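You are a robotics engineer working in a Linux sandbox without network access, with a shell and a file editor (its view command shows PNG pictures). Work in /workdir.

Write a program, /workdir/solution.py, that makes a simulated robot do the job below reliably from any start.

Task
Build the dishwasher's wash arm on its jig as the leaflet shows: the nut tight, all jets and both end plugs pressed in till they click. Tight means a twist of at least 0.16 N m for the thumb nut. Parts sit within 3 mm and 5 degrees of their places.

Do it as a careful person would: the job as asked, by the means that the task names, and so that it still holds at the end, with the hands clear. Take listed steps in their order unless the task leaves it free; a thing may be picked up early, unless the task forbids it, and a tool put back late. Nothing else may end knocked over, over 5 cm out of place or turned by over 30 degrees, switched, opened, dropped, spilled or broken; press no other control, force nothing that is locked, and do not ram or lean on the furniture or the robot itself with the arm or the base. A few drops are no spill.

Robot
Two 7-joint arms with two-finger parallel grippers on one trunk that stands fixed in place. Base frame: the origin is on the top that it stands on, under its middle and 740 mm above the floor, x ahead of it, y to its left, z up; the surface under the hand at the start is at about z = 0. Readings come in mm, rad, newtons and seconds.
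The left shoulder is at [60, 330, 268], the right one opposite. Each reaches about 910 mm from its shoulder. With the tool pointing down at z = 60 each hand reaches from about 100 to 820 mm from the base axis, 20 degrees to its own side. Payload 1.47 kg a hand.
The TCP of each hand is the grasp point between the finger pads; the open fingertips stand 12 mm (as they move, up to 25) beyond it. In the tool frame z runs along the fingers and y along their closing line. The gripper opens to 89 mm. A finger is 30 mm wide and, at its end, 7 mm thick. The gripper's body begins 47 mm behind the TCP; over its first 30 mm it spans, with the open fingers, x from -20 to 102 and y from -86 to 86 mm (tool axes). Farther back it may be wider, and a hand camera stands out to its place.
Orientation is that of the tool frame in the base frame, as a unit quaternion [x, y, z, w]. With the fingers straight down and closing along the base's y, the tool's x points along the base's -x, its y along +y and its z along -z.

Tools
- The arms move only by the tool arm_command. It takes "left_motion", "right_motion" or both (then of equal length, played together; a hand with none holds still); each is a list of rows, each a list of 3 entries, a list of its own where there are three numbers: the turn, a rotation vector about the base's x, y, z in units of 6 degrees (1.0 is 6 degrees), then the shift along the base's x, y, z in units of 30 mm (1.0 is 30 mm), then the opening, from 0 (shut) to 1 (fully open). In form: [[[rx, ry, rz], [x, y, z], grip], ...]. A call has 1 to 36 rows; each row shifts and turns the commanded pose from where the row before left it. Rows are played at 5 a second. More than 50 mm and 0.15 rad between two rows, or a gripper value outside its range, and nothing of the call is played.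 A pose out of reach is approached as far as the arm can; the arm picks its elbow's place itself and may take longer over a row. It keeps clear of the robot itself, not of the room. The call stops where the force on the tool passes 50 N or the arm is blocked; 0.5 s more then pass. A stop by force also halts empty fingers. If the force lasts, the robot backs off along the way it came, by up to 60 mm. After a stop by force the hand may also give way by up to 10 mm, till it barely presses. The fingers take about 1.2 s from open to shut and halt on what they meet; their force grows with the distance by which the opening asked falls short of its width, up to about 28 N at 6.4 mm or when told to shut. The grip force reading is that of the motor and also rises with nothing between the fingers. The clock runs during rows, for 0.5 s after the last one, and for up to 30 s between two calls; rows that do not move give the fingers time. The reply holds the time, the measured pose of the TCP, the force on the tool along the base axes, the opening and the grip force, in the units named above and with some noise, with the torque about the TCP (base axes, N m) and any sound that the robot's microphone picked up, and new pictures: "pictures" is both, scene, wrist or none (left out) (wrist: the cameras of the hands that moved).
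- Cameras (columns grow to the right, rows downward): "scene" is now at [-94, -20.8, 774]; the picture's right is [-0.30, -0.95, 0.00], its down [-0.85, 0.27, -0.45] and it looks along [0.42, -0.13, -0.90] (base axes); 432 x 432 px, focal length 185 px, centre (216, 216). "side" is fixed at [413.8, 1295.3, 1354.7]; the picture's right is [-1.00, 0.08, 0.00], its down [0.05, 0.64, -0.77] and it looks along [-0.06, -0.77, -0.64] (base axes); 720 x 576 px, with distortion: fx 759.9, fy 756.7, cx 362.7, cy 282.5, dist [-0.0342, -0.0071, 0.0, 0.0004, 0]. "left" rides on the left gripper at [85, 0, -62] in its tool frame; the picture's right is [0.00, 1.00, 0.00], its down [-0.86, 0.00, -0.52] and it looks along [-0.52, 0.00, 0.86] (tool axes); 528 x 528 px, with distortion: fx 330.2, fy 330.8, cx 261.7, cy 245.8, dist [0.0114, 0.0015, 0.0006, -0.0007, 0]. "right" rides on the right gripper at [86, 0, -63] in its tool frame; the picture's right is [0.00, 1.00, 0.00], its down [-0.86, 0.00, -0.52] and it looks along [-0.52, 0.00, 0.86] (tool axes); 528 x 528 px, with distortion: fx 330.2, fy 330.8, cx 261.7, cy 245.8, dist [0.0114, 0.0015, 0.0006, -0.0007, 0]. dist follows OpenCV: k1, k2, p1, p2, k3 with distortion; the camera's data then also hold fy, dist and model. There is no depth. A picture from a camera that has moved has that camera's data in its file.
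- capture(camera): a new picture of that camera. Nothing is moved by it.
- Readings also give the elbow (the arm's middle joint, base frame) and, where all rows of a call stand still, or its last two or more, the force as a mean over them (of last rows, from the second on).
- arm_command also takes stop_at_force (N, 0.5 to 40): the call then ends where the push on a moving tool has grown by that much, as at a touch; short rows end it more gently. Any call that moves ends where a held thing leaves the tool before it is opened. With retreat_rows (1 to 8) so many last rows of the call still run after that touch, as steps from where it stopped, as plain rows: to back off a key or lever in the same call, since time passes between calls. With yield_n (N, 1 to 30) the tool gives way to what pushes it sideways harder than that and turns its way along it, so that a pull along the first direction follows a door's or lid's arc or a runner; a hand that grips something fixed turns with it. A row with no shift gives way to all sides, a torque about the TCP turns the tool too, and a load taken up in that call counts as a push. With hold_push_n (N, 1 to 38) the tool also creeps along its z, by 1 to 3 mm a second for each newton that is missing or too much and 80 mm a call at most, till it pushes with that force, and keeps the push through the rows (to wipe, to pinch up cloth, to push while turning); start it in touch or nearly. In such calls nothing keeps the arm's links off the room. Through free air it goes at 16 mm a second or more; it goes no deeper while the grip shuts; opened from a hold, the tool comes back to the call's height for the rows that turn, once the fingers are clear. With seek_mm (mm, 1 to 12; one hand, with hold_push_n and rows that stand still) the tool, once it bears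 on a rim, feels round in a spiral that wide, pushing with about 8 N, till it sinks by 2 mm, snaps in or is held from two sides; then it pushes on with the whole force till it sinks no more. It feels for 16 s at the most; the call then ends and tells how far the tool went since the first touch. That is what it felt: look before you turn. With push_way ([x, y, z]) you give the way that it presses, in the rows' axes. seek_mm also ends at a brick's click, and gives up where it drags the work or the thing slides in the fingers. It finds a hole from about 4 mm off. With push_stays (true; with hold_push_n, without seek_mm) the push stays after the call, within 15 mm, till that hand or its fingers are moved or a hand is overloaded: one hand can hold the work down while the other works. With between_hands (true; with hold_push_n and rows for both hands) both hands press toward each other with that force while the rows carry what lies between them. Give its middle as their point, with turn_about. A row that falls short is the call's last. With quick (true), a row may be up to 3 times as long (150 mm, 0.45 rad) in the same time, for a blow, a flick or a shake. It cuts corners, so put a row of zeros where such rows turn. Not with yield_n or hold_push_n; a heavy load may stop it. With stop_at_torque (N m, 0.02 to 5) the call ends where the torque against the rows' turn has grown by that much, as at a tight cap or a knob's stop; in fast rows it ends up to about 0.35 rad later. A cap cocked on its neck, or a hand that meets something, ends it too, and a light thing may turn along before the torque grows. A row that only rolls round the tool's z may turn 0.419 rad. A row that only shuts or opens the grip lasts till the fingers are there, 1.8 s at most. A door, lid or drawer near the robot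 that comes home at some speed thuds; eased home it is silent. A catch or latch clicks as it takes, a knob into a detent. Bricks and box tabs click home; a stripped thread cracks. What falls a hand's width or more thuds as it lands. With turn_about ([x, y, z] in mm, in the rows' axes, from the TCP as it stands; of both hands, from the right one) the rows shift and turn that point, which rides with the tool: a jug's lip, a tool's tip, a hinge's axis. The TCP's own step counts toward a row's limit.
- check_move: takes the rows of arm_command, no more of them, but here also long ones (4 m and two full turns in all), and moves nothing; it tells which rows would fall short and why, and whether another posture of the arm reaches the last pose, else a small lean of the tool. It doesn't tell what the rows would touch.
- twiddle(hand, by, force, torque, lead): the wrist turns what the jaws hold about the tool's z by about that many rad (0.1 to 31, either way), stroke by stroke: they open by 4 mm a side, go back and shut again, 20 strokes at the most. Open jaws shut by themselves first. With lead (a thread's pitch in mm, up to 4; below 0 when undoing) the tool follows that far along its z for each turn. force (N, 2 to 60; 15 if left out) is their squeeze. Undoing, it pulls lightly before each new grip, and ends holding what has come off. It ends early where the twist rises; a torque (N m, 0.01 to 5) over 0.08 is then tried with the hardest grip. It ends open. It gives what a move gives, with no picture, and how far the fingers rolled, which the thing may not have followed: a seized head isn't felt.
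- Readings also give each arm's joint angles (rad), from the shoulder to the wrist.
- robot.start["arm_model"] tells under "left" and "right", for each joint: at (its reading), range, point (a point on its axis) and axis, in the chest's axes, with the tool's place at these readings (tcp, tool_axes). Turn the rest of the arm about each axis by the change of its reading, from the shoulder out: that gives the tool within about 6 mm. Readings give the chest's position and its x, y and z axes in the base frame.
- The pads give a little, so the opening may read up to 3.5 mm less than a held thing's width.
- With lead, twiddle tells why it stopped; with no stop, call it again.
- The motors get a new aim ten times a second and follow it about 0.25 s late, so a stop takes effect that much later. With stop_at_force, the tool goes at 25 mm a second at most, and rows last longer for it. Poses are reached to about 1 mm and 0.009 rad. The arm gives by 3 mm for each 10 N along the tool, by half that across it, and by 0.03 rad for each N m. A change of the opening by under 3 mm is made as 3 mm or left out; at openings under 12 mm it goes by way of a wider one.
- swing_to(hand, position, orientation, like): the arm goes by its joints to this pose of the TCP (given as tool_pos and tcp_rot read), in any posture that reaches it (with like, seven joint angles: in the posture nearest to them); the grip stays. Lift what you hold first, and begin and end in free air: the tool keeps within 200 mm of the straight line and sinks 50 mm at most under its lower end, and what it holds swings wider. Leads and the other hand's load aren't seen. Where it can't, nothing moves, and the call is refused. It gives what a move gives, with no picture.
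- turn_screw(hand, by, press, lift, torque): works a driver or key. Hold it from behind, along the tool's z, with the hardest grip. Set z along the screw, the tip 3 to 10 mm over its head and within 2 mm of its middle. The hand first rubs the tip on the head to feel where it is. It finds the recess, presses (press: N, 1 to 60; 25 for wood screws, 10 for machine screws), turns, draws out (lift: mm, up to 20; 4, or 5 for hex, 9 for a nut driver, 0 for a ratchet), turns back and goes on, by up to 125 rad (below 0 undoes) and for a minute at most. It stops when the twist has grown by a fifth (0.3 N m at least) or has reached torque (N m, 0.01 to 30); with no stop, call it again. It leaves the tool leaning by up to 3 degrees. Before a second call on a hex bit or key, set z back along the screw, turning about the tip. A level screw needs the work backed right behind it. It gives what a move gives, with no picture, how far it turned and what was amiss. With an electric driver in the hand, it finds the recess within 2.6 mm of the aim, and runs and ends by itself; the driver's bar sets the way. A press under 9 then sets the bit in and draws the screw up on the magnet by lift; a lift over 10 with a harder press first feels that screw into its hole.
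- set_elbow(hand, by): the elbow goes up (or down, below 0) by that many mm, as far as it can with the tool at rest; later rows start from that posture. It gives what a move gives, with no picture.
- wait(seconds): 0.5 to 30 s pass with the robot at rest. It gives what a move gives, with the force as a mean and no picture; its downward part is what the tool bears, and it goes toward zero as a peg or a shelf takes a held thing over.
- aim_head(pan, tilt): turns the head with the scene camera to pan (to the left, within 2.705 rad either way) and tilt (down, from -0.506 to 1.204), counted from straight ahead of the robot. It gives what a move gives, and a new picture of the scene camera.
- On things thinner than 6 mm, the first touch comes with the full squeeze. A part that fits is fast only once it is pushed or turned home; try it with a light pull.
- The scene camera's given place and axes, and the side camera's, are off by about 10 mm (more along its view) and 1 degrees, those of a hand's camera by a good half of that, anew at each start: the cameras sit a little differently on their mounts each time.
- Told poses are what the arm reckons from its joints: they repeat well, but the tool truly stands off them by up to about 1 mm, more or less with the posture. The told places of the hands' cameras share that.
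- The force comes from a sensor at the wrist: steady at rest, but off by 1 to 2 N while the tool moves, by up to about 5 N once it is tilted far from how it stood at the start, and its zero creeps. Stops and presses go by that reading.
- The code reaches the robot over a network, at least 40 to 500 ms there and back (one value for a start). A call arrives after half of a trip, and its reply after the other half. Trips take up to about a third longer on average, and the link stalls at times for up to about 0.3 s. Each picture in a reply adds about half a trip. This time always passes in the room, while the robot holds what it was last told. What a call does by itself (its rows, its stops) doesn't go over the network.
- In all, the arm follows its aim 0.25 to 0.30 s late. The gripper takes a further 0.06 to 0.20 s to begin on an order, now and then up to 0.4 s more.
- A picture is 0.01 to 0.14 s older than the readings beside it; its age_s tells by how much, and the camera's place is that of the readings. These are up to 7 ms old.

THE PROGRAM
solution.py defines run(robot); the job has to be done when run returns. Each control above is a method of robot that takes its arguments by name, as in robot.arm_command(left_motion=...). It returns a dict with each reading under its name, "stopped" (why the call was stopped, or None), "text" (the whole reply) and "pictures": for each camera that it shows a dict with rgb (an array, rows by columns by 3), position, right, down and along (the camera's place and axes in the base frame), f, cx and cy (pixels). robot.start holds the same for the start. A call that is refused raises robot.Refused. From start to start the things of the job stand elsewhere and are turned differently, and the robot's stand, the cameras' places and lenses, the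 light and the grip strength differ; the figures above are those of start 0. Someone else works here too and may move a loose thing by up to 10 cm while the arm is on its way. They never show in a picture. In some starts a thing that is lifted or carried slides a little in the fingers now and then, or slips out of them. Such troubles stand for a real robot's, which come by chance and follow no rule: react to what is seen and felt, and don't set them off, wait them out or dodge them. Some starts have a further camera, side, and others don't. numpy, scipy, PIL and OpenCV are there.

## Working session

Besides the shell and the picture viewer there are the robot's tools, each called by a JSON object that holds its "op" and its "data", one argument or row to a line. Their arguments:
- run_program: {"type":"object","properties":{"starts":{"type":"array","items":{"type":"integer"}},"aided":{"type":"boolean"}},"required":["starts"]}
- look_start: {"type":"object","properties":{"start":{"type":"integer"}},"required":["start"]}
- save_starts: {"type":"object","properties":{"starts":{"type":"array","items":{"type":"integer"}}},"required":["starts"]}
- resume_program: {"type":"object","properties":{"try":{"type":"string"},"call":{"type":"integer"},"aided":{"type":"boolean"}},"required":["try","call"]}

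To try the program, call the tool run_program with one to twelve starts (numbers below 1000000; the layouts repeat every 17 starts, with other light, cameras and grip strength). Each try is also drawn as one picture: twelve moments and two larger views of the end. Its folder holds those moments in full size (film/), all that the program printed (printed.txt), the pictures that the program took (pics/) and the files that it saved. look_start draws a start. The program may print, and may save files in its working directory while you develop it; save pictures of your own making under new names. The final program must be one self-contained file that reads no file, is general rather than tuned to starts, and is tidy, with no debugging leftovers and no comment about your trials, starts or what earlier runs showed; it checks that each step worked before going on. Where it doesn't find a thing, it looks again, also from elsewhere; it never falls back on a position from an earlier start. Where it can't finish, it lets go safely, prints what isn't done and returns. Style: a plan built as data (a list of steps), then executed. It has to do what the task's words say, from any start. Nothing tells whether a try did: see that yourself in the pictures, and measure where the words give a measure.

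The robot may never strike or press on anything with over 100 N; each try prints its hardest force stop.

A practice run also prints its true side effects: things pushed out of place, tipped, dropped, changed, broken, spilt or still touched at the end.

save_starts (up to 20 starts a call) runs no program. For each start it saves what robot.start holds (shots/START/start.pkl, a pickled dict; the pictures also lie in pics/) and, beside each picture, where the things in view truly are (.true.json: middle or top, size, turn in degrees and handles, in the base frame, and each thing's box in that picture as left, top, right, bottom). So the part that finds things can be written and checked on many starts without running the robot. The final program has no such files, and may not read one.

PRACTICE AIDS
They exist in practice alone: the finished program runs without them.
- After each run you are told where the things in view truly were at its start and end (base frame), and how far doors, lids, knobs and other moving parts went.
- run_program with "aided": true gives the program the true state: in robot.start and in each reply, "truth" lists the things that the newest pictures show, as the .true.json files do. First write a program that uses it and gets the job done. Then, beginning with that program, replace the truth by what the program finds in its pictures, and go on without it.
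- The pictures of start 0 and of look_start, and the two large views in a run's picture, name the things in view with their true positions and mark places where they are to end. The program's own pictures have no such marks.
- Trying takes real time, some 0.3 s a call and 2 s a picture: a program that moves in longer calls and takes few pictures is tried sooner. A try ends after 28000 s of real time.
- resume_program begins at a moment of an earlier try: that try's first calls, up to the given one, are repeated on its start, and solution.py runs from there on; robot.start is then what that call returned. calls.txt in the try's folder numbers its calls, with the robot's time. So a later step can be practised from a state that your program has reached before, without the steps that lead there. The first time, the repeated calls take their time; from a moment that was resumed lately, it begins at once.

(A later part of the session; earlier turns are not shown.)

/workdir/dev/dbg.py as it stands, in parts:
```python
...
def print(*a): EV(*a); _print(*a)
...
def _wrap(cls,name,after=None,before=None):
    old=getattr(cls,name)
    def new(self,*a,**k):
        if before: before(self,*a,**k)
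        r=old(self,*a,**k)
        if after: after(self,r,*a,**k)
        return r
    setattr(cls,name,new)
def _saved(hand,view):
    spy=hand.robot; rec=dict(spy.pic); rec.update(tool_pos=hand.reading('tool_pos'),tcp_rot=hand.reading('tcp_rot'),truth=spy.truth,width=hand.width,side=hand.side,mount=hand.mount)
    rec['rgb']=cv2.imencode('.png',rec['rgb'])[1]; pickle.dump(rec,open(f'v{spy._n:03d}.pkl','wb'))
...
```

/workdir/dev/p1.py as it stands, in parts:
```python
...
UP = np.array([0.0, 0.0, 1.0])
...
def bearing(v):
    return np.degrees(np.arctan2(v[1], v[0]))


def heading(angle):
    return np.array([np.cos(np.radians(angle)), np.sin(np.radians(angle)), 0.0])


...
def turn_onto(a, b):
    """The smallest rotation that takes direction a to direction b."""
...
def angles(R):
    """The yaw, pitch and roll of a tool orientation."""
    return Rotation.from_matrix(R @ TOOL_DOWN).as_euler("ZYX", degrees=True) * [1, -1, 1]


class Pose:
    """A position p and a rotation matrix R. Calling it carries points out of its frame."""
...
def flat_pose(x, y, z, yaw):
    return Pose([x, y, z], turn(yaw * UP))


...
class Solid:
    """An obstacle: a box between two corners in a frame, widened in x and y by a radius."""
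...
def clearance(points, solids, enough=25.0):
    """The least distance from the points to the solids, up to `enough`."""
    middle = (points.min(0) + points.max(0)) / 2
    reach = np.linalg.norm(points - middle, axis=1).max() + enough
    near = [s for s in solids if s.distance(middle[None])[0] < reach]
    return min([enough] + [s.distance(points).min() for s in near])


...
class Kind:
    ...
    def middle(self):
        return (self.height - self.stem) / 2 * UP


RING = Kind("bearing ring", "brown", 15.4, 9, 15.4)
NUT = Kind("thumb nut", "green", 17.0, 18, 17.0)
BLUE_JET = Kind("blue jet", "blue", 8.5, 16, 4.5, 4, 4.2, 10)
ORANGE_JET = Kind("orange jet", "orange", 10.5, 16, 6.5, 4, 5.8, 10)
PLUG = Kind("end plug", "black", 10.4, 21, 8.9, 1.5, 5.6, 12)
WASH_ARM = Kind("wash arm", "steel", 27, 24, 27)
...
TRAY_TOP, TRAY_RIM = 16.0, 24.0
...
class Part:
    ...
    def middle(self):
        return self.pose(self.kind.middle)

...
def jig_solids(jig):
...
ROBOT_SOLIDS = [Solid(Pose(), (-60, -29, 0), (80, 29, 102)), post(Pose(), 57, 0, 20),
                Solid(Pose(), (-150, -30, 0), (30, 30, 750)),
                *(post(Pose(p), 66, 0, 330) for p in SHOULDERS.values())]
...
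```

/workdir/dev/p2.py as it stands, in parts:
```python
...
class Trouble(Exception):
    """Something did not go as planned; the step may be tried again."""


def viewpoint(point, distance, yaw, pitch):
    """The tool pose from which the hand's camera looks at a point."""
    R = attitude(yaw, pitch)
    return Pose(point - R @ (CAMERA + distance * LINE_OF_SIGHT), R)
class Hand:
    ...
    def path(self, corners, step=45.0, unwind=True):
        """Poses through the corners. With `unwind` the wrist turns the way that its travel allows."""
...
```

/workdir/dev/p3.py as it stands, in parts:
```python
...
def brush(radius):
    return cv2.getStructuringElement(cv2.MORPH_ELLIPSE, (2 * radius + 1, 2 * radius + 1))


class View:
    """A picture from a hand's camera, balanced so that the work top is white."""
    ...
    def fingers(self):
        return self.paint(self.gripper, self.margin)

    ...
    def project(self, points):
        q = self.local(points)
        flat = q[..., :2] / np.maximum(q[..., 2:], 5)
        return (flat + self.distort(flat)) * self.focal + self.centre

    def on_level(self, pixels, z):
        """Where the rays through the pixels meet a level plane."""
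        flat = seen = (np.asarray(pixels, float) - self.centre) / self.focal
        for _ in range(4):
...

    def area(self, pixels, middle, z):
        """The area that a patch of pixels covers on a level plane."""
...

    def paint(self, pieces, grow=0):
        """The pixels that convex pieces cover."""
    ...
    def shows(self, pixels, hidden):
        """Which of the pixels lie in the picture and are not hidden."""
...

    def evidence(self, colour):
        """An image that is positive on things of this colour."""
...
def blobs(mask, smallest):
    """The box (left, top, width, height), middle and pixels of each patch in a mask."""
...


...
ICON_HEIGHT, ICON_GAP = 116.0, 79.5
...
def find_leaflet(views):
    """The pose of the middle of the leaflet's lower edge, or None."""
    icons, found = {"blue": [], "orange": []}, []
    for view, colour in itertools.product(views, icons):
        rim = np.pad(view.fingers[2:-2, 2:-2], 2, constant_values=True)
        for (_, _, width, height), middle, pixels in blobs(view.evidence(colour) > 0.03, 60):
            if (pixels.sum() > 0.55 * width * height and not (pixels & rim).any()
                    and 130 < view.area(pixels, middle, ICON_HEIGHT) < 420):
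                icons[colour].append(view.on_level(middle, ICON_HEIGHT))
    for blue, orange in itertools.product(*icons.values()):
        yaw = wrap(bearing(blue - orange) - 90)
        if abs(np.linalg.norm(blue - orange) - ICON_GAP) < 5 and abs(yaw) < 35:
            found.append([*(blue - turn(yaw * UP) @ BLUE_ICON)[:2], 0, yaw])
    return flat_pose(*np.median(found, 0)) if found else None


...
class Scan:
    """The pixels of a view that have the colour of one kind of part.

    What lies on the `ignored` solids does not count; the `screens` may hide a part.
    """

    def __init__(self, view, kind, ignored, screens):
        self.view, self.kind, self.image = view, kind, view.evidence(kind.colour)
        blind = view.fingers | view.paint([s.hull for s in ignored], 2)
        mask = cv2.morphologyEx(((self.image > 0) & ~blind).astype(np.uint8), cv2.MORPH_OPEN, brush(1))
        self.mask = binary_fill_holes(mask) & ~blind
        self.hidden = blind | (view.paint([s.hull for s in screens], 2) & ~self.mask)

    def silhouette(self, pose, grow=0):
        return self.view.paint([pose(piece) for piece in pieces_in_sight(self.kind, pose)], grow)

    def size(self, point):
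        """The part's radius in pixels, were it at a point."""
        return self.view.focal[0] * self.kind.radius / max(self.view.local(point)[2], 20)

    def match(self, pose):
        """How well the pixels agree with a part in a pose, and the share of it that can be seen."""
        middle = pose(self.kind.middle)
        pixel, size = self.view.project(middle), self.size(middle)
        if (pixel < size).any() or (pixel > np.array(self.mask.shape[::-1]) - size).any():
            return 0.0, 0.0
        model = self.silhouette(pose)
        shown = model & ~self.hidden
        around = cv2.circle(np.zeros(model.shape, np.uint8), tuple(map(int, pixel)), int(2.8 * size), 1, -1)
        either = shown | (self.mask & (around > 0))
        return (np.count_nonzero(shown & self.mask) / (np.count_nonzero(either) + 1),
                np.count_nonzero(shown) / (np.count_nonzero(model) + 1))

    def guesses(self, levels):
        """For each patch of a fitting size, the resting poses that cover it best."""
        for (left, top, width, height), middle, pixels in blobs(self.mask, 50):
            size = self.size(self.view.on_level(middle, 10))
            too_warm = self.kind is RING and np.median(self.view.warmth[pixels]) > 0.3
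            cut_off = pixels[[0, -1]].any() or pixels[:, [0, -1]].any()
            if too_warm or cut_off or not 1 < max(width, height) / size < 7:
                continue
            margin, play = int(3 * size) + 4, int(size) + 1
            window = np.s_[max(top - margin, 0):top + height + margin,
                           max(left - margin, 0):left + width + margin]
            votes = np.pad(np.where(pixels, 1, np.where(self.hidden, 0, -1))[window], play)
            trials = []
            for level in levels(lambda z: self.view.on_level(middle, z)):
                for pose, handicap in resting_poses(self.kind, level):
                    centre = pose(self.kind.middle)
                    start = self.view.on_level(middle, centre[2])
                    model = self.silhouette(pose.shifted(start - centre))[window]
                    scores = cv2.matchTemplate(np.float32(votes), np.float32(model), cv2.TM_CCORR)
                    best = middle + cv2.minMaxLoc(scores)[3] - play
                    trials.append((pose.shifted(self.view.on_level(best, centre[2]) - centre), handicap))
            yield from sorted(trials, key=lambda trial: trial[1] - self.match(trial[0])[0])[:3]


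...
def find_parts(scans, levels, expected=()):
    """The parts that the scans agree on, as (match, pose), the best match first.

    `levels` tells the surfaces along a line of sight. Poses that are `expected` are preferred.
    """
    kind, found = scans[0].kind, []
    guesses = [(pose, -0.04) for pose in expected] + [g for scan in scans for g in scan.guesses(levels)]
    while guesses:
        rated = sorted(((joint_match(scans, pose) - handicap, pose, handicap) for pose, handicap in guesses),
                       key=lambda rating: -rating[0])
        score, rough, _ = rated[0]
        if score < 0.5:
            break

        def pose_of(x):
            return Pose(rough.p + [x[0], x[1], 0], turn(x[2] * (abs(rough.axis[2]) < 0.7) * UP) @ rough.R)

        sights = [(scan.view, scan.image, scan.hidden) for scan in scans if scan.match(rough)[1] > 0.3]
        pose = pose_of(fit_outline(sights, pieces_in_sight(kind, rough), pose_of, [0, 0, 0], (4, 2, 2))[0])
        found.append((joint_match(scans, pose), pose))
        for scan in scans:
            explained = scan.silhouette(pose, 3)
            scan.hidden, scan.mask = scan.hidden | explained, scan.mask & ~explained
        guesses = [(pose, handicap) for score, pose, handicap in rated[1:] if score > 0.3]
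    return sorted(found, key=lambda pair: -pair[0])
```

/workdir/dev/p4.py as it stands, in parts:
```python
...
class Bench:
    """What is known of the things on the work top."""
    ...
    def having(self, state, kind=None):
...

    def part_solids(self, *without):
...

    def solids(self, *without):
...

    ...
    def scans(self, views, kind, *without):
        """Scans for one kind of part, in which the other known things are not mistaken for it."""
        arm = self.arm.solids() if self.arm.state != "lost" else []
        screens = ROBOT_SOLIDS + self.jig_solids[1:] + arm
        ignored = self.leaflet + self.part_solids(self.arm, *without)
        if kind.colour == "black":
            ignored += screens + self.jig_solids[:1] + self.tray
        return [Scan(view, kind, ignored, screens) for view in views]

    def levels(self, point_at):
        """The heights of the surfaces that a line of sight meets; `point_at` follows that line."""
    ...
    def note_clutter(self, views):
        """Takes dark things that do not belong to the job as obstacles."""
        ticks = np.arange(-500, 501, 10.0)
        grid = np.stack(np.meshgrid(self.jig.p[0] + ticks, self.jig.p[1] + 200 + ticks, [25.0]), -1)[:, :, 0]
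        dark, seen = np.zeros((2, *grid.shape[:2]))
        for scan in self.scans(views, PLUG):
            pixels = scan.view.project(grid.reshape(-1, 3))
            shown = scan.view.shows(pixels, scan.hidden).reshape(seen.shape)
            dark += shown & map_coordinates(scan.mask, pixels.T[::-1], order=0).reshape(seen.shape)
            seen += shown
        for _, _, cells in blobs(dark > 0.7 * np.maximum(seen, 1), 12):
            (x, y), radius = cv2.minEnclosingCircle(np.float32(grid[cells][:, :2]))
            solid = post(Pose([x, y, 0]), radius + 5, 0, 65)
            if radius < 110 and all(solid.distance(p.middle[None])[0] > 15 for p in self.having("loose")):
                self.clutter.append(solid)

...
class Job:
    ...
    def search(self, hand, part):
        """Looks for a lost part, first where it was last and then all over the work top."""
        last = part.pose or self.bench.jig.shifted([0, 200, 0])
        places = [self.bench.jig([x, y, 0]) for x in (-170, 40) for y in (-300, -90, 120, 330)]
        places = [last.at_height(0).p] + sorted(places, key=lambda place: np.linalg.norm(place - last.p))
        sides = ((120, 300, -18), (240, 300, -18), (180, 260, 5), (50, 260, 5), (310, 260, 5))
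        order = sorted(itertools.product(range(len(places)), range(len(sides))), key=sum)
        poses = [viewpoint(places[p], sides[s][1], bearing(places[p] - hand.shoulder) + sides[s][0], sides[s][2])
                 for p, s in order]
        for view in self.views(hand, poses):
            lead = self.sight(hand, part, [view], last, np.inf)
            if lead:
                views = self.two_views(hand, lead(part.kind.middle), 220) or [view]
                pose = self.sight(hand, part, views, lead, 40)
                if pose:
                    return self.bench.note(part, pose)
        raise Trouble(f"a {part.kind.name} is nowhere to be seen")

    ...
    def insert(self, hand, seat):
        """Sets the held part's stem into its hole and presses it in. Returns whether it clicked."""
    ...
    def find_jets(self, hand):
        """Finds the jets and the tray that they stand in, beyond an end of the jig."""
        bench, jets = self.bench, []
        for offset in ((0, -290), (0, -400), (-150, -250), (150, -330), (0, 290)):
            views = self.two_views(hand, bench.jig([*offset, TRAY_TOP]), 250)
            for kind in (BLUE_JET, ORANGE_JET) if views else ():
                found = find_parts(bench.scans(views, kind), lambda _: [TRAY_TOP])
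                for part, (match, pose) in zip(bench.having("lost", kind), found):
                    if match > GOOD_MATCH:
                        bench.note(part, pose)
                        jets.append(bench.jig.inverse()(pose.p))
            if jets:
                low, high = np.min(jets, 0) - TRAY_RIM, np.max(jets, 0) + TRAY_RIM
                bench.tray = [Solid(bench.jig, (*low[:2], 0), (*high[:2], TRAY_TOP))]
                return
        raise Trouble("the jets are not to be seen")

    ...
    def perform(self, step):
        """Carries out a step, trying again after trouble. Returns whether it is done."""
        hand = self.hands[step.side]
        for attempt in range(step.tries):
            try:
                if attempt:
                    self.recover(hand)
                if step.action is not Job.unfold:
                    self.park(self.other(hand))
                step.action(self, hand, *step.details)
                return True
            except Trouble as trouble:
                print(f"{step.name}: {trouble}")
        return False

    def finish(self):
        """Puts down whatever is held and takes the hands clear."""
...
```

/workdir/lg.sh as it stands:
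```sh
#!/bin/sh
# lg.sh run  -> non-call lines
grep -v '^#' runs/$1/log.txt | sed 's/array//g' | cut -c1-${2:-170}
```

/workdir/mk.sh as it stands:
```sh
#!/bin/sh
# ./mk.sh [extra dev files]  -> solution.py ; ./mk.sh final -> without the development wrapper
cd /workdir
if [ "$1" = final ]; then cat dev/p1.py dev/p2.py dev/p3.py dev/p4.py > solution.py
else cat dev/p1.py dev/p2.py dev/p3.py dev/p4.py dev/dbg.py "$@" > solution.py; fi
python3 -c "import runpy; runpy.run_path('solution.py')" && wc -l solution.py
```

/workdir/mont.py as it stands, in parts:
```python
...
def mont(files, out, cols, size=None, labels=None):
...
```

```bash
cd /workdir
python3 - <<'E'
import re
s=open('dev/dbg.py').read()
s=s.replace("""def _saved(hand,view):""","""_J=[]
_wrap(Job,'__init__',lambda job,*a:_J.append(job))
def _plain(o):
    if isinstance(o,Kind): return ('Kind',o.name)
    if isinstance(o,(Pose,Solid,Part,Bench)): return (type(o).__name__,{k:_plain(v) for k,v in o.__dict__.items() if k!='arm'})
    if isinstance(o,list): return [_plain(v) for v in o]
    return o
def _saved(hand,view):""").replace("mount=hand.mount)","mount=hand.mount,bench=_plain(_J[0].bench))")
open('dev/dbg.py','w').write(s)
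E
cat > dev/off.py <<'E'
import sys,pickle,glob,time,os
sys.path.insert(0,'/workdir'); sys.path.insert(0,'/workdir/dev')
for f in ('p1','p2','p3','p4'): exec(compile(open(f'/workdir/dev/{f}.py').read(),f,'exec'))
from mont import mont
np.set_printoptions(precision=2,suppress=True,linewidth=170)
KINDS={k.name:k for k in (RING,NUT,PLUG,BLUE_JET,ORANGE_JET,WASH_ARM)}
def unplain(o):
    if isinstance(o,tuple) and len(o)==2 and isinstance(o[0],str):
        if o[0]=='Kind': return KINDS[o[1]]
        x=object.__new__(globals()[o[0]]); x.__dict__.update({k:unplain(v) for k,v in o[1].items()})
        if o[0]=='Bench': x.arm=next(p for p in x.parts if p.kind is WASH_ARM)
        return x
    return [unplain(v) for v in o] if isinstance(o,list) else o
def load(run,n=None,mount=None):
    d=pickle.load(open(run if n is None else f'/workdir/runs/{run}/v{n:03d}.pkl','rb')); d['rgb']=cv2.imdecode(d['rgb'],1)
    v=View(d,Pose(d['tool_pos'],Rotation.from_quat(d['tcp_rot']).as_matrix()),d['width'],d['mount'] if mount is None else mount)
    v.rgb=d['rgb']; v.truth=d.get('truth'); v.bench=unplain(d.get('bench')); v.mount=d['mount']; v.side=d['side']; return v
def show(v,masks=(),gamma=0.7):
    im=(255*(v.rgb[:,:,::-1]/255.)**gamma).astype(np.uint8).copy()
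    for m,c in zip(masks,[(0,255,255),(0,0,255),(0,255,0),(255,0,255),(255,255,0)]*9):
        cv2.drawContours(im,cv2.findContours(m.astype(np.uint8),cv2.RETR_LIST,cv2.CHAIN_APPROX_NONE)[0],-1,c,1)
    return im
def crop(v,c,masks=(),r=50,z=4,gamma=0.6):
    x,y=np.clip(np.round(v.project(np.array(c,float))).astype(int),r,527-r)
    im=(255*(v.rgb[y-r:y+r,x-r:x+r,::-1]/255.)**gamma).astype(np.uint8); im=cv2.resize(im,None,fx=z,fy=z,interpolation=cv2.INTER_CUBIC)
    for m,col in zip(masks,[(0,255,255),(0,0,255),(255,0,0),(0,255,0)]):
        m=cv2.resize(m[y-r:y+r,x-r:x+r].astype(np.uint8),None,fx=z,fy=z,interpolation=cv2.INTER_NEAREST)
        cv2.drawContours(im,cv2.findContours(m,cv2.RETR_LIST,cv2.CHAIN_APPROX_NONE)[0],-1,col,1)
    return im
def true_pose(t):
    k=KINDS[t['name']]; c=np.array(t['centre'],float)
    R=turn_onto(UP,-heading(t['yaw']+90)) if k is PLUG else np.eye(3)
    return Pose(c-R@k.middle,R)
E
cat mont.py
cat > /tmp/a.py <<'E'
exec(open('/workdir/dev/off.py').read())
for run in ('014_start15','014_start19'):
  for f in sorted(glob.glob(f'/workdir/runs/{run}/v*.pkl'))[:8]:
    v=load(f); 
    rim = np.pad(v.fingers[2:-2, 2:-2], 2, constant_values=True)
    out=[]
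    for colour in ('blue','orange'):
        for (_, _, w, h), mid, px in blobs(v.evidence(colour) > 0.03, 60):
            out.append(f"{colour[0]} fill{px.sum()/w/h:.2f} rim{int((px&rim).any())} A{v.area(px,mid,ICON_HEIGHT):.0f} {v.on_level(mid,ICON_HEIGHT)[:2].round()}")
    l=find_leaflet([v]); print(f[-8:],l and l.p, [o for o in out if 60<int(o.split('A')[1].split()[0])<900])
E
python3 /tmp/a.py | cut -c1-330
```

```text
import sys, cv2, numpy as np
def mont(files, out, cols, size=None, labels=None):
    ims=[cv2.imread(f) if isinstance(f,str) else f for f in files]
    if size: ims=[cv2.resize(i,(size,int(size*i.shape[0]/i.shape[1])),interpolation=cv2.INTER_AREA if size<i.shape[1] else cv2.INTER_CUBIC) for i in ims]
    h=max(i.shape[0] for i in ims); w=max(i.shape[1] for i in ims)
    rows=(len(ims)+cols-1)//cols
    M=np.zeros((rows*h,cols*w,3),np.uint8)
    for k,i in enumerate(ims):
        r,c=divmod(k,cols); M[r*h:r*h+i.shape[0],c*w:c*w+i.shape[1]]=i
        if labels: cv2.putText(M,str(labels[k]),(c*w+4,r*h+16),0,0.55,(0,255,255),2)
    cv2.imwrite(out,M)
if __name__=='__main__':
    import os
    mont(sys.argv[4:],sys.argv[1],int(sys.argv[2]),int(sys.argv[3]),[os.path.basename(f)[:-4] for f in sys.argv[4:]])
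v009.pkl None ['o fill0.65 rim1 A294 [ 569. -122.]']
v012.pkl None ['o fill0.42 rim0 A153 [ 179. -109.]']
v015.pkl None []
v018.pkl None ['b fill0.74 rim0 A380 [572. -50.]', 'o fill0.73 rim0 A429 [ 571. -129.]']
v021.pkl [ 511.54 -181.56    0.  ] ['b fill0.77 rim0 A354 [573. -48.]', 'o fill0.74 rim0 A407 [ 571. -127.]']
v024.pkl [ 511.16 -185.14    0.  ] ['b fill0.78 rim1 A249 [ 378. -438.]', 'b fill0.78 rim0 A356 [573. -51.]', 'o fill0.78 rim0 A392 [ 571. -131.]']
v027.pkl None []
v030.pkl None ['b fill0.72 rim0 A237 [ 393. -463.]', 'b fill0.71 rim0 A234 [ 360. -463.]', 'b fill0.80 rim0 A228 [ 294. -464.]', 'o fill0.78 rim0 A280 [ 327. -464.]']
v009.pkl None ['b fill0.71 rim1 A90 [ 548. -158.]']
v012.pkl None []
v016.pkl None []
v020.pkl [ 484.29 -299.94    0.  ] ['b fill0.73 rim0 A347 [ 550. -168.]', 'o fill0.80 rim0 A400 [ 546. -246.]']
v024.pkl None []
v028.pkl None ['b fill0.79 rim1 A799 [ 116. -259.]']
v032.pkl None ['b fill0.45 rim1 A84 [ 375. -331.]', 'b fill0.61 rim1 A442 [ 298. -342.]']
v036.pkl None []
```

```bash
cd /workdir && python3 - <<'E'
s=open('dev/p3.py').read()
s=s.replace("130 < view.area(pixels, middle, ICON_HEIGHT) < 420","200 < view.area(pixels, middle, ICON_HEIGHT) < 600")
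s=s.replace('''    What lies on the `ignored` solids does not count; the `screens` may hide a part.
    """

    def __init__(self, view, kind, ignored, screens):
        self.view, self.kind, self.image = view, kind, view.evidence(kind.colour)
        blind = view.fingers | view.paint([s.hull for s in ignored], 2)
        mask = cv2.morphologyEx(((self.image > 0) & ~blind).astype(np.uint8), cv2.MORPH_OPEN, brush(1))
        self.mask = binary_fill_holes(mask) & ~blind
        self.hidden = blind | (view.paint([s.hull for s in screens], 2) & ~self.mask)
''','''    What lies on the `ignored` solids does not count; the `screens` may hide a part that is lower.
    """

    def __init__(self, view, kind, ignored, screens):
        self.view, self.kind, self.image = view, kind, view.evidence(kind.colour)
        self.blind = view.fingers | view.paint([s.hull for s in ignored], 2)
        mask = cv2.morphologyEx(np.uint8((self.image > 0) & ~self.blind), cv2.MORPH_OPEN, brush(1))
        self.mask = binary_fill_holes(mask) & ~self.blind
        self.cover = np.zeros(mask.shape, np.float32)
        for solid in sorted(screens, key=lambda solid: solid.hull[:, 2].max()):
            self.cover[view.paint([solid.hull], 2)] = solid.hull[:, 2].max()

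    def hidden(self, height):
        """The pixels that tell nothing about a part whose middle is at a height."""
        return self.blind | ((self.cover > height) & ~self.mask)
''')
s=s.replace("shown = model & ~self.hidden\n","shown = model & ~self.hidden(middle[2])\n")
s=s.replace('''            votes = np.pad(np.where(pixels, 1, np.where(self.hidden, 0, -1))[window], play)
            trials = []
            for level in levels(lambda z: self.view.on_level(middle, z)):
''','''            trials = []
            for level in levels(lambda z: self.view.on_level(middle, z)):
                votes = np.pad(np.where(pixels, 1, np.where(self.hidden(level + 4), 0, -1))[window], play)
''')
s=s.replace('''        sights = [(scan.view, scan.image, scan.hidden) for scan in scans if scan.match(rough)[1] > 0.3]
''','''        sights = [(scan.view, scan.image, scan.hidden(rough(kind.middle)[2]))
                  for scan in scans if scan.match(rough)[1] > 0.3]
''')
s=s.replace("scan.hidden, scan.mask = scan.hidden | explained, scan.mask & ~explained","scan.blind, scan.mask = scan.blind | explained, scan.mask & ~explained")
open('dev/p3.py','w').write(s)
s=open('dev/p4.py').read()
s=s.replace('''        arm = self.arm.solids() if self.arm.state != "lost" else []
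        screens = ROBOT_SOLIDS + self.jig_solids[1:] + arm
        ignored = self.leaflet + self.part_solids(self.arm, *without)
        if kind.colour == "black":
            ignored += screens + self.jig_solids[:1] + self.tray
        return [Scan(view, kind, ignored, screens) for view in views]
''','''        screens = ROBOT_SOLIDS + self.jig_solids + self.tray + self.part_solids(*without)
        if kind is PLUG:
            return [Scan(view, kind, self.leaflet + screens, []) for view in views]
        alike = (RING, ORANGE_JET) if kind in (RING, ORANGE_JET) else (kind,)
        unlike = [p for p in self.parts if p.kind not in alike or (p.kind is RING and p.state == "fitted")]
        return [Scan(view, kind, self.leaflet + self.part_solids(*unlike, *without), screens) for view in views]
''')
s=s.replace("shown = scan.view.shows(pixels, scan.hidden)","shown = scan.view.shows(pixels, scan.blind)")
s=s.replace('''                bench.tray = [Solid(bench.jig, (*low[:2], 0), (*high[:2], TRAY_TOP))]
''','''                bench.tray = [Solid(bench.jig, (*low[:2], 0), (*high[:2], TRAY_TOP))]
                bench.clutter = [solid for solid in bench.clutter if clearance(solid.hull, bench.tray) > 15]
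''')
open('dev/p4.py','w').write(s)
E
cat > /tmp/a.py <<'E'
exec(open('/workdir/dev/off.py').read())
v=load('014_start15',53)
t=[t for t in v.truth if t['name']=='end plug']; print(t)
b=Bench([WASH_ARM]); b.jig=flat_pose(380.2,-249,0,0); b.jig_solids=jig_solids(b.jig)
sc=b.scans([v],PLUG)
p=true_pose(t[0]); 
m0=sc[0].mask.copy(); bl=sc[0].blind.copy()
r=find_parts(sc,b.levels,[p]); print([(m,q.p) for m,q in r],p.p)
e=np.clip((v.evidence('black')+0.5)*255,0,255).astype(np.uint8)
v2=load('014_start15',53); v2.rgb=np.dstack([e]*3)
mont([crop(v,p.p,[],z=5),crop(v,p.p,[m0,sc[0].silhouette(p),sc[0].silhouette(r[0][1]),bl],z=5),crop(v2,p.p,[],z=5,gamma=1)],'/workdir/v/a.png',3)
E
python3 /tmp/a.py | cut -c1-330
```

```text
[{'name': 'end plug', 'centre': [381.0, -75.0, 10.0], 'size': [22.0, 22.0, 33.0], 'yaw': -94.0, 'tilt': 90, 'foot_top_z': [-4.0, 25.0]}, {'name': 'end plug', 'centre': [481.0, 66.0, 10.0], 'size': [22.0, 22.0, 33.0], 'yaw': -64.0, 'tilt': 90, 'foot_top_z': [-4.0, 25.0]}]
[(np.float64(0.8744641763625229), array([385.55, -72.24,  10.4 ]))] [385.49 -75.31  10.  ]
```

View /workdir/v/a.png

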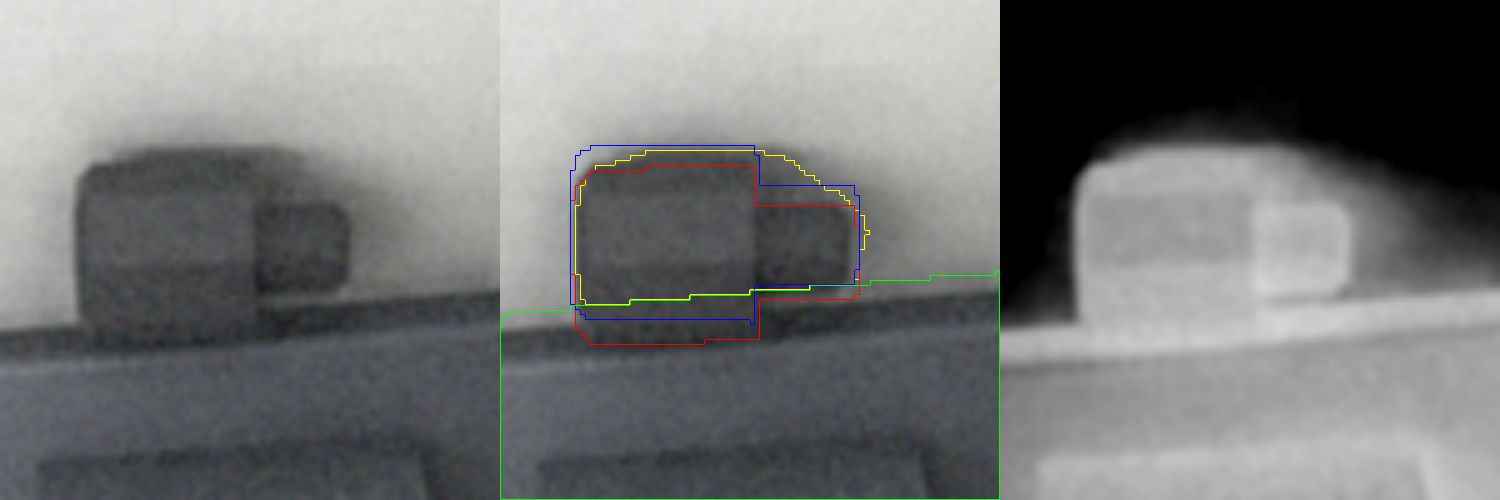

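```bash
cd /workdir && python3 - <<'E'
s=open('dev/p2.py').read()
s=s.replace('''    """Something did not go as planned; the step may be tried again."""
''','''    """Something did not go as planned; the step may be tried again."""


class DeadEnd(Trouble):
    """Trouble that another try would not mend."""
''')
open('dev/p2.py','w').write(s)
s=open('dev/p4.py').read()
s=s.replace('''raise Trouble(f"a {part.kind.name} is nowhere to be seen")''','''raise DeadEnd(f"a {part.kind.name} is nowhere to be seen")''')
s=s.replace('''                print(f"{step.name}: {trouble}")
''','''                print(f"{step.name}: {trouble}")
                if isinstance(trouble, DeadEnd):
                    break
''')
open('dev/p4.py','w').write(s)
E
./mk.sh
```

```text
1690 solution.py
```

{"op": "run_program", "data": {
  "starts": [15,19,4],
  "aided": true
}}

```text
start 15: the program ran to its end; ended at 791 s after 431 calls; force stops 0; side effects: none; picture: runs/015_start15/film.png
truly, at the start (base frame, mm): wash arm middle [293.0, -286.0, 12.0], turned -91.0 degrees; bearing ring middle [278.0, 25.0, 5.0], turned 158.0 degrees; bearing ring middle [183.0, -164.0, 5.0], turned 33.0 degrees; blue jet middle [299.0, -518.0, 19.0], turned -90.0 degrees; blue jet middle [343.0, -562.0, 19.0], turned -90.0 degrees; blue jet middle [387.0, -518.0, 19.0], turned -90.0 degrees; blue jet middle [387.0, -562.0, 19.0], turned -90.0 degrees; blue jet middle [431.0, -518.0, 19.0], turned -90.0 degrees; blue jet middle [299.0, -562.0, 19.0], turned -90.0 degrees; orange jet middle [343.0, -518.0, 19.0], turned -90.0 degrees; orange jet middle [431.0, -562.0, 19.0], turned -90.0 degrees; end plug middle [381.0, -75.0, 10.0], turned -94.0 degrees; end plug middle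 [481.0, 66.0, 10.0], turned -64.0 degrees; thumb nut middle [284.0, 118.0, 9.0], turned -151.0 degrees; wash arm leaflet middle [604.0, -187.0, 133.0], turned -91.0 degrees
truly, at the end (base frame, mm): wash arm middle [380.0, -250.0, 51.0], turned -90.0 degrees; bearing ring middle [380.0, -250.0, 68.0], turned 160.0 degrees; bearing ring middle [380.0, -250.0, 35.0], turned 33.0 degrees; blue jet middle [380.0, -208.0, 66.0], turned 0.0 degrees; blue jet middle [380.0, -327.0, 66.0], turned -90.0 degrees; blue jet middle [381.0, -138.0, 66.0], turned 179.0 degrees; blue jet middle [380.0, -292.0, 66.0], turned -30.0 degrees; blue jet middle [380.0, -173.0, 66.0], turned -90.0 degrees; blue jet middle [380.0, -362.0, 66.0], turned -90.0 degrees; orange jet middle [381.0, -98.0, 66.0], turned -90.0 degrees; orange jet middle [380.0, -402.0, 66.0], turned -90.0 degrees; end plug middle [381.0, -56.0, 51.0], turned 180.0 degrees; end plug middle [481.0, 66.0, 10.0], turned -64.0 degrees; thumb nut middle [380.0, -250.0, 82.0], turned -142.0 degrees; spill ring middle [395.0, 409.0, 9.0], turned -90.0 degrees; pan support middle [395.0, 250.0, 31.0], turned -70.0 degrees
clear the way for the wash arm: the end plug has moved
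clear the way for the wash arm: the end plug has moved
clear the way for the wash arm: the end plug has moved
clear the way for the wash arm: the end plug has moved
end plug at 190 mm: the end plug has moved
end plug at -190 mm: the end plug has moved
end plug at -190 mm: the end plug has moved
end plug at -190 mm: the end plug has moved
end plug at -190 mm: the end plug has moved
end plug at -190 mm: the end plug has moved
end plug at -190 mm: the end plug has moved
end plug at -190 mm: the end plug has moved
end plug at -190 mm: the end plug has moved
Not done: end plug at -190 mm

start 19: the program ran to its end; ended at 702 s after 358 calls; force stops 0; side effects: none; picture: runs/015_start19/film.png
truly, at the start (base frame, mm): wash arm middle [206.0, -242.0, 12.0], turned 85.0 degrees; bearing ring middle [394.0, 52.0, 5.0], turned 98.0 degrees; bearing ring middle [214.0, 38.0, 5.0], turned -173.0 degrees; blue jet middle [299.0, -518.0, 19.0], turned -90.0 degrees; blue jet middle [343.0, -562.0, 19.0], turned -90.0 degrees; blue jet middle [387.0, -518.0, 19.0], turned -90.0 degrees; blue jet middle [387.0, -562.0, 19.0], turned -90.0 degrees; blue jet middle [431.0, -518.0, 19.0], turned -90.0 degrees; blue jet middle [299.0, -562.0, 19.0], turned -90.0 degrees; orange jet middle [343.0, -518.0, 19.0], turned -90.0 degrees; orange jet middle [431.0, -562.0, 19.0], turned -90.0 degrees; end plug middle [535.0, -31.0, 10.0], turned -146.0 degrees; end plug middle [445.0, 15.0, 10.0], turned -99.0 degrees; thumb nut middle [292.0, -71.0, 9.0], turned -148.0 degrees; wash arm leaflet middle [586.0, -311.0, 133.0], turned -92.0 degrees; pan support middle [395.0, 250.0, 31.0], turned -70.0 degrees
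truly, at the end (base frame, mm): wash arm middle [380.0, -250.0, 51.0], turned 90.0 degrees; bearing ring middle [380.0, -250.0, 35.0], turned 96.0 degrees; bearing ring middle [380.0, -250.0, 68.0], turned -171.0 degrees; blue jet middle [380.0, -208.0, 66.0], turned -22.0 degrees; blue jet middle [379.0, -327.0, 66.0], turned -91.0 degrees; blue jet middle [381.0, -138.0, 66.0], turned 179.0 degrees; blue jet middle [380.0, -292.0, 66.0], turned -31.0 degrees; blue jet middle [380.0, -173.0, 66.0], turned -91.0 degrees; blue jet middle [379.0, -362.0, 66.0], turned -92.0 degrees; orange jet middle [381.0, -98.0, 66.0], turned -90.0 degrees; orange jet middle [379.0, -402.0, 66.0], turned -92.0 degrees; end plug middle [381.0, -55.0, 51.0], turned 180.0 degrees; end plug middle [379.0, -444.0, 51.0], turned 0.0 degrees; thumb nut middle [380.0, -250.0, 82.0], turned 17.0 degrees; spill ring middle [395.0, 409.0, 9.0], turned -90.0 degrees; wash arm leaflet middle [586.0, -311.0, 133.0], turned -92.0 degrees
The wash arm is built.

start 4: the program ran to its end; ended at 729 s after 350 calls; force stops 0; side effects: none; picture: runs/015_start4/film.png
truly, at the start (base frame, mm): wash arm middle [227.0, -214.0, 12.0], turned -93.0 degrees; bearing ring middle [132.0, -15.0, 5.0], turned 121.0 degrees; bearing ring middle [325.0, 42.0, 5.0], turned 10.0 degrees; blue jet middle [249.0, -468.0, 19.0], turned -90.0 degrees; blue jet middle [293.0, -512.0, 19.0], turned -90.0 degrees; blue jet middle [337.0, -468.0, 19.0], turned -90.0 degrees; blue jet middle [337.0, -512.0, 19.0], turned -90.0 degrees; blue jet middle [381.0, -468.0, 19.0], turned -90.0 degrees; blue jet middle [249.0, -512.0, 19.0], turned -90.0 degrees; orange jet middle [293.0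, -468.0, 19.0], turned -90.0 degrees; orange jet middle [381.0, -512.0, 19.0], turned -90.0 degrees; end plug middle [473.0, 90.0, 10.0], turned -85.0 degrees; end plug middle [402.0, 176.0, 10.0], turned -103.0 degrees; thumb nut middle [425.0, -139.0, 9.0], turned -126.0 degrees; wash arm leaflet middle [571.0, -198.0, 133.0], turned -92.0 degrees
truly, at the end (base frame, mm): wash arm middle [330.0, -199.0, 51.0], turned -90.0 degrees; bearing ring middle [330.0, -200.0, 68.0], turned -179.0 degrees; bearing ring middle [330.0, -200.0, 35.0], turned 9.0 degrees; blue jet middle [330.0, -157.0, 66.0], turned 0.0 degrees; blue jet middle [331.0, -276.0, 66.0], turned -90.0 degrees; blue jet middle [329.0, -87.0, 66.0], turned 180.0 degrees; blue jet middle [330.0, -241.0, 66.0], turned -30.0 degrees; blue jet middle [329.0, -122.0, 66.0], turned -90.0 degrees; blue jet middle [331.0, -311.0, 66.0], turned -90.0 degrees; orange jet middle [329.0, -47.0, 66.0], turned -90.0 degrees; orange jet middle [331.0, -351.0, 66.0], turned -90.0 degrees; end plug middle [329.0, -5.0, 51.0], turned -179.0 degrees; end plug middle [331.0, -394.0, 51.0], turned 0.0 degrees; thumb nut middle [330.0, -200.0, 82.0], turned -42.0 degrees; pan support middle [345.0, 300.0, 31.0], turned -70.0 degrees; spill ring middle [345.0, 459.0, 9.0], turned -90.0 degrees
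The wash arm is built.
```

```bash
cd /workdir; ./lg.sh 015_start15 | grep -n -i -E "plug|==|adjust" | cut -c1-190; ./lg.sh 015_start4 | tail -42
```

```text
1:== raise the hands cpu 0
2:== look over the work top cpu 0
3:adjust [3, 9, 7, 9, 7, 9, 7] [ 293.3 -285.1   -0.3] -1.21 [-1.54 -3.35 -6.7  -0.08  0.01  0.21] 0.33
6:found end plug 9 0.83[384.7 -74.4  10.4] 0.79[484.6  69.1  10.4]
8:== clear the way for the wash arm cpu 6
9:found end plug 1 0.82[386.  -70.8  10.4]
10:sight end plug [386.  -70.8  10.4] ax[-1.  -0.1  0. ] d[1.3 3.7 0. ] err[0.5 3.9 0.4] tilt90 yaw-94.0
11:!! clear the way for the wash arm: the end plug has moved
12:found end plug 1 0.87[385.6 -72.   10.4]
13:sight end plug [385.6 -72.   10.4] ax[-1.   0.1  0. ] d[-0.4 -1.3  0. ] err[0.1 3.2 0.4] tilt90 yaw-94.0
14:!! clear the way for the wash arm: the end plug has moved
15:found end plug 1 0.88[385.3 -73.4  10.4]
16:sight end plug [385.3 -73.4  10.4] ax[-1.   0.2  0. ] d[-0.3 -1.4  0. ] err[-0.1  2.5  0.4] tilt90 yaw-94.0
17:!! clear the way for the wash arm: the end plug has moved
18:found end plug 1 0.84[385.7 -72.1  10.4]
19:sight end plug [385.7 -72.1  10.4] ax[-1.   0.1  0. ] d[0.4 1.3 0. ] err[0.2 3.2 0.4] tilt90 yaw-94.0
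20:!! clear the way for the wash arm: the end plug has moved
21:found end plug 1 0.87[385.6 -72.5  10.4]
22:sight end plug [385.6 -72.5  10.4] ax[-1.   0.1  0. ] d[-0.1 -0.4  0. ] err[0.1 2.9 0.4] tilt90 yaw-94.0
23:== lower ring cpu 16
28:== wash arm cpu 17
29:adjust [7] [ 293.3 -285.8   -0. ] -1.33 [-1.54 -3.35 -6.7  -0.08  0.01  0.21] 0.07
31:adjust [7] [ 380.3 -249.5   39. ] -0.26 [-1.54 -3.35 -6.7  -0.08  0.01  0.21] 0.12
33:== upper ring cpu 18
38:== thumb nut cpu 19
43:== measure the wash arm's holes cpu 19
44:adjust [8, 8, 8, 8, 6] [ 380.5 -249.5   39. ] -0.01 [  4.2   -0.97 -11.08   0.17   0.05  -0.11] 0.13
45:== find the jets cpu 20
48:== blue jet at 112 mm cpu 22
51:== blue jet at 77 mm cpu 23
54:== blue jet at 42 mm cpu 25
57:== blue jet at -42 mm cpu 27
60:== blue jet at -77 mm cpu 28
63:== blue jet at -112 mm cpu 29
66:== orange jet at 152 mm cpu 30
69:== orange jet at -152 mm cpu 31
72:== end plug at 190 mm cpu 32
73:found end plug 1 0.92[380.9   6.2  10.4]
74:sight end plug [380.9   6.2  10.4] ax[-0.7  0.7  0. ] d[-2.1 -2.2  0. ] err[-0.4  0.3  0.4] tilt90 yaw-133.0
75:!! end plug at 190 mm: the end plug has moved
76:found end plug 1 0.92[381.    6.2  10.4]
77:sight end plug [381.    6.2  10.4] ax[-0.7  0.7  0. ] d[ 0.2 -0.   0. ] err[-0.3  0.3  0.4] tilt90 yaw-133.0
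78:== end plug at -190 mm cpu 33
79:found end plug 1 0.80[487.1  64.9  10.4]
80:sight end plug [487.1  64.9  10.4] ax[-1.  -0.2  0. ] d[ 2.5 -4.1  0. ] err[ 1.7 -1.8  0.4] tilt90 yaw-64.0
81:!! end plug at -190 mm: the end plug has moved
82:found end plug 1 0.92[485.   68.7  10.4]
83:sight end plug [485.   68.7  10.4] ax[-0.9 -0.4 -0. ] d[-2.1  3.8 -0. ] err[-0.1  0.7  0.4] tilt90 yaw-64.0
84:!! end plug at -190 mm: the end plug has moved
85:found end plug 1 0.81[486.6  65.8  10.4]
86:sight end plug [486.6  65.8  10.4] ax[-1.  -0.2  0. ] d[ 1.6 -2.9  0. ] err[ 1.2 -1.2  0.4] tilt90 yaw-64.0
87:!! end plug at -190 mm: the end plug has moved
88:found end plug 1 0.92[485.1  68.7  10.4]
89:sight end plug [485.1  68.7  10.4] ax[-0.9 -0.4 -0. ] d[-1.5  2.9  0. ] err[0.1 0.7 0.4] tilt90 yaw-64.0
90:!! end plug at -190 mm: the end plug has moved
91:found end plug 1 0.81[487.   65.1  10.4]
92:sight end plug [487.   65.1  10.4] ax[-1.  -0.2  0. ] d[ 1.8 -3.6 -0. ] err[ 1.5 -1.7  0.4] tilt90 yaw-64.0
93:!! end plug at -190 mm: the end plug has moved
94:found end plug 1 0.93[484.6  68.7  10.4]
95:sight end plug [484.6  68.7  10.4] ax[-0.9 -0.4 -0. ] d[-2.3  3.6  0. ] err[-0.4  0.7  0.4] tilt90 yaw-64.0
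96:!! end plug at -190 mm: the end plug has moved
97:found end plug 1 0.81[487.2  65.3  10.4]
98:sight end plug [487.2  65.3  10.4] ax[-1.  -0.2  0. ] d[ 2.6 -3.4 -0. ] err[ 1.8 -1.4  0.4] tilt90 yaw-64.0
99:!! end plug at -190 mm: the end plug has moved
100:found end plug 1 0.92[485.2  68.7  10.4]
101:sight end plug [485.2  68.7  10.4] ax[-0.9 -0.4 -0. ] d[-2.1  3.5  0. ] err[0.1 0.7 0.4] tilt90 yaw-64.0
102:!! end plug at -190 mm: the end plug has moved
103:!! Not done: end plug at -190 mm
sight bearing ring [ 331.7 -200.4   63. ] ax[0. 0. 1.] d[ 0.8 -0.3  0. ] err[ 1.7 -0.4 -0.5] tilt0 yaw-179.0
== thumb nut cpu 9
found thumb nut 1 0.92[ 426.3 -138.9    0. ]
sight thumb nut [ 426.3 -138.9    0. ] ax[0. 0. 1.] d[-0.5  0.6  0. ] err[1.3 0.1 0. ] tilt0 yaw-126.0
found thumb nut 1 0.96[ 331. -199.   72.]
sight thumb nut [ 331. -199.   72.] ax[0. 0. 1.] d[0.2 1.2 0. ] err[ 1.  1. -1.] tilt0 yaw-42.0
== measure the wash arm's holes cpu 10
adjust [8, 8, 8, 6, 8] [ 331.9 -200.2   38.4] -0.15 [ 6.12 -4.59  1.68  0.01 -0.49  0.41] 0.17
== find the jets cpu 11
found blue jet 2 0.95[ 249.9 -468.1   16. ] 0.95[ 249.8 -512.2   16. ] 0.91[ 337.8 -468.3   16. ] 0.91[ 293.8 -512.3   16. ] 0.90[ 337.8 -512.4   16. ] 0.89[ 381.9 -468.5
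found orange jet 2 0.94[ 381.7 -512.7   16. ] 0.91[ 293.6 -468.1   16. ]
== blue jet at 112 mm cpu 12
found blue jet 1 0.93[ 337.8 -468.6   16. ]
sight blue jet [ 337.8 -468.6   16. ] ax[0. 0. 1.] d[ 0.  -0.3  0. ] err[ 0.8 -0.6  0. ] tilt0 yaw-90.0
== blue jet at 77 mm cpu 14
found blue jet 1 0.94[ 382.2 -468.5   16. ]
sight blue jet [ 382.2 -468.5   16. ] ax[0. 0. 1.] d[ 0.3 -0.   0. ] err[ 1.2 -0.5  0. ] tilt0 yaw-90.0
== blue jet at 42 mm cpu 16
found blue jet 1 0.87[ 249.8 -468.6   16. ]
sight blue jet [ 249.8 -468.6   16. ] ax[0. 0. 1.] d[-0.1 -0.5  0. ] err[ 0.8 -0.6  0. ] tilt0 yaw-90.0
== blue jet at -42 mm cpu 18
found blue jet 1 0.89[ 337.7 -512.4   16. ]
sight blue jet [ 337.7 -512.4   16. ] ax[0. 0. 1.] d[-0.1  0.   0. ] err[ 0.7 -0.4  0. ] tilt0 yaw-90.0
== blue jet at -77 mm cpu 19
found blue jet 1 0.92[ 293.8 -512.6   16. ]
sight blue jet [ 293.8 -512.6   16. ] ax[0. 0. 1.] d[ 0.  -0.3  0. ] err[ 0.8 -0.6  0. ] tilt0 yaw-90.0
== blue jet at -112 mm cpu 20
found blue jet 1 0.92[ 249.8 -512.4   16. ]
sight blue jet [ 249.8 -512.4   16. ] ax[0. 0. 1.] d[ 0.  -0.2  0. ] err[ 0.8 -0.4  0. ] tilt0 yaw-90.0
== orange jet at 152 mm cpu 21
found orange jet 1 0.95[ 293.9 -468.2   16. ]
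sight orange jet [ 293.9 -468.2   16. ] ax[0. 0. 1.] d[ 0.3 -0.1  0. ] err[ 0.9 -0.2  0. ] tilt0 yaw-90.0
== orange jet at -152 mm cpu 22
found orange jet 1 0.95[ 381.9 -512.3   16. ]
sight orange jet [ 381.9 -512.3   16. ] ax[0. 0. 1.] d[0.1 0.4 0. ] err[ 0.9 -0.3  0. ] tilt0 yaw-90.0
== end plug at 190 mm cpu 23
found end plug 1 0.91[478.7  90.2  10.4]
sight end plug [478.7  90.2  10.4] ax[-1.  -0.1  0. ] d[ 0.3 -0.1  0. ] err[ 1.2 -0.2  0.4] tilt90 yaw-85.0
== end plug at -190 mm cpu 24
found end plug 1 0.92[395.9 137.8  10.3]
sight end plug [395.9 137.8  10.3] ax[-0.8  0.6 -0. ] d[ 0.6 -0.5  0. ] err[1.3 0.4 0.3] tilt90 yaw-125.0
!! The wash arm is built.
```

```bash
cd /workdir && ls runs/015_start15/v*.pkl | tail -12 | tr '\n' ' '; cat > /tmp/a.py <<'E'
exec(open('/workdir/dev/off.py').read())
ims=[]
fs=sorted(glob.glob('/workdir/runs/015_start15/v*.pkl'))[-8:-6]+sorted(glob.glob('/workdir/runs/015_start4/v*.pkl'))[-1:]
for f in fs:
    v=load(f); b=v.bench
    part=[p for p in b.having('loose',PLUG)][0]
    t=min([t for t in v.truth if t['name']=='end plug'],key=lambda t:np.linalg.norm(part.middle-t['centre']))
    sc=b.scans([v],PLUG,part); p=true_pose(t); m0=sc[0].mask.copy(); print(angles(v.tool.R),'true match',sc[0].match(p),'exp',sc[0].match(part.pose))
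    r=find_parts(sc,b.levels,[part.pose]); print([(m,q.p,bearing(q.axis)) for m,q in r],p.p,bearing(p.axis))
    e=np.clip((v.evidence('black')+0.5)*255,0,255).astype(np.uint8)
    ims+=[crop(v,p.p,[],r=40,z=5),crop(v,p.p,[m0,sc[0].silhouette(p),sc[0].silhouette(r[0][1])],r=40,z=5)]
mont(ims[::2]+ims[1::2],'/workdir/v/a.png',3)
E
python3 /tmp/a.py | cut -c1-330
```

```text
runs/015_start15/v307.pkl runs/015_start15/v326.pkl runs/015_start15/v345.pkl runs/015_start15/v352.pkl runs/015_start15/v373.pkl runs/015_start15/v380.pkl runs/015_start15/v387.pkl runs/015_start15/v395.pkl runs/015_start15/v403.pkl runs/015_start15/v411.pkl runs/015_start15/v419.pkl runs/015_start15/v427.pkl [-153.04    0.08   -0.14] true match (np.float64(0.7864864864864864), np.float64(0.9994577006507592)) exp (np.float64(0.7407570422535211), np.float64(0.9994544462629569))
[(np.float64(0.7952187640956248), array([487.11,  64.92,  10.4 ]), np.float64(-170.2434750455628))] [485.04  67.97  10.  ] -154.0
[ 9.76  0.32 -0.26] true match (np.float64(0.9209726443768997), np.float64(0.9993876301285977)) exp (np.float64(0.7462520821765686), np.float64(0.9993819530284301))
[(np.float64(0.9169193450576106), array([484.99,  68.71,  10.4 ]), np.float64(-154.06166691990865))] [485.04  67.97  10.  ] -154.0
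[-35.17   0.44   0.14] true match (np.float64(0.8225556130367304), np.float64(0.9994565217391305)) exp (np.float64(0.9069264069264069), np.float64(0.9994568169473113))
[(np.float64(0.9171210468920392), array([395.95, 137.78,  10.31]), np.float64(144.20572862610985))] [394.69 137.42  10.  ] 145.0
```

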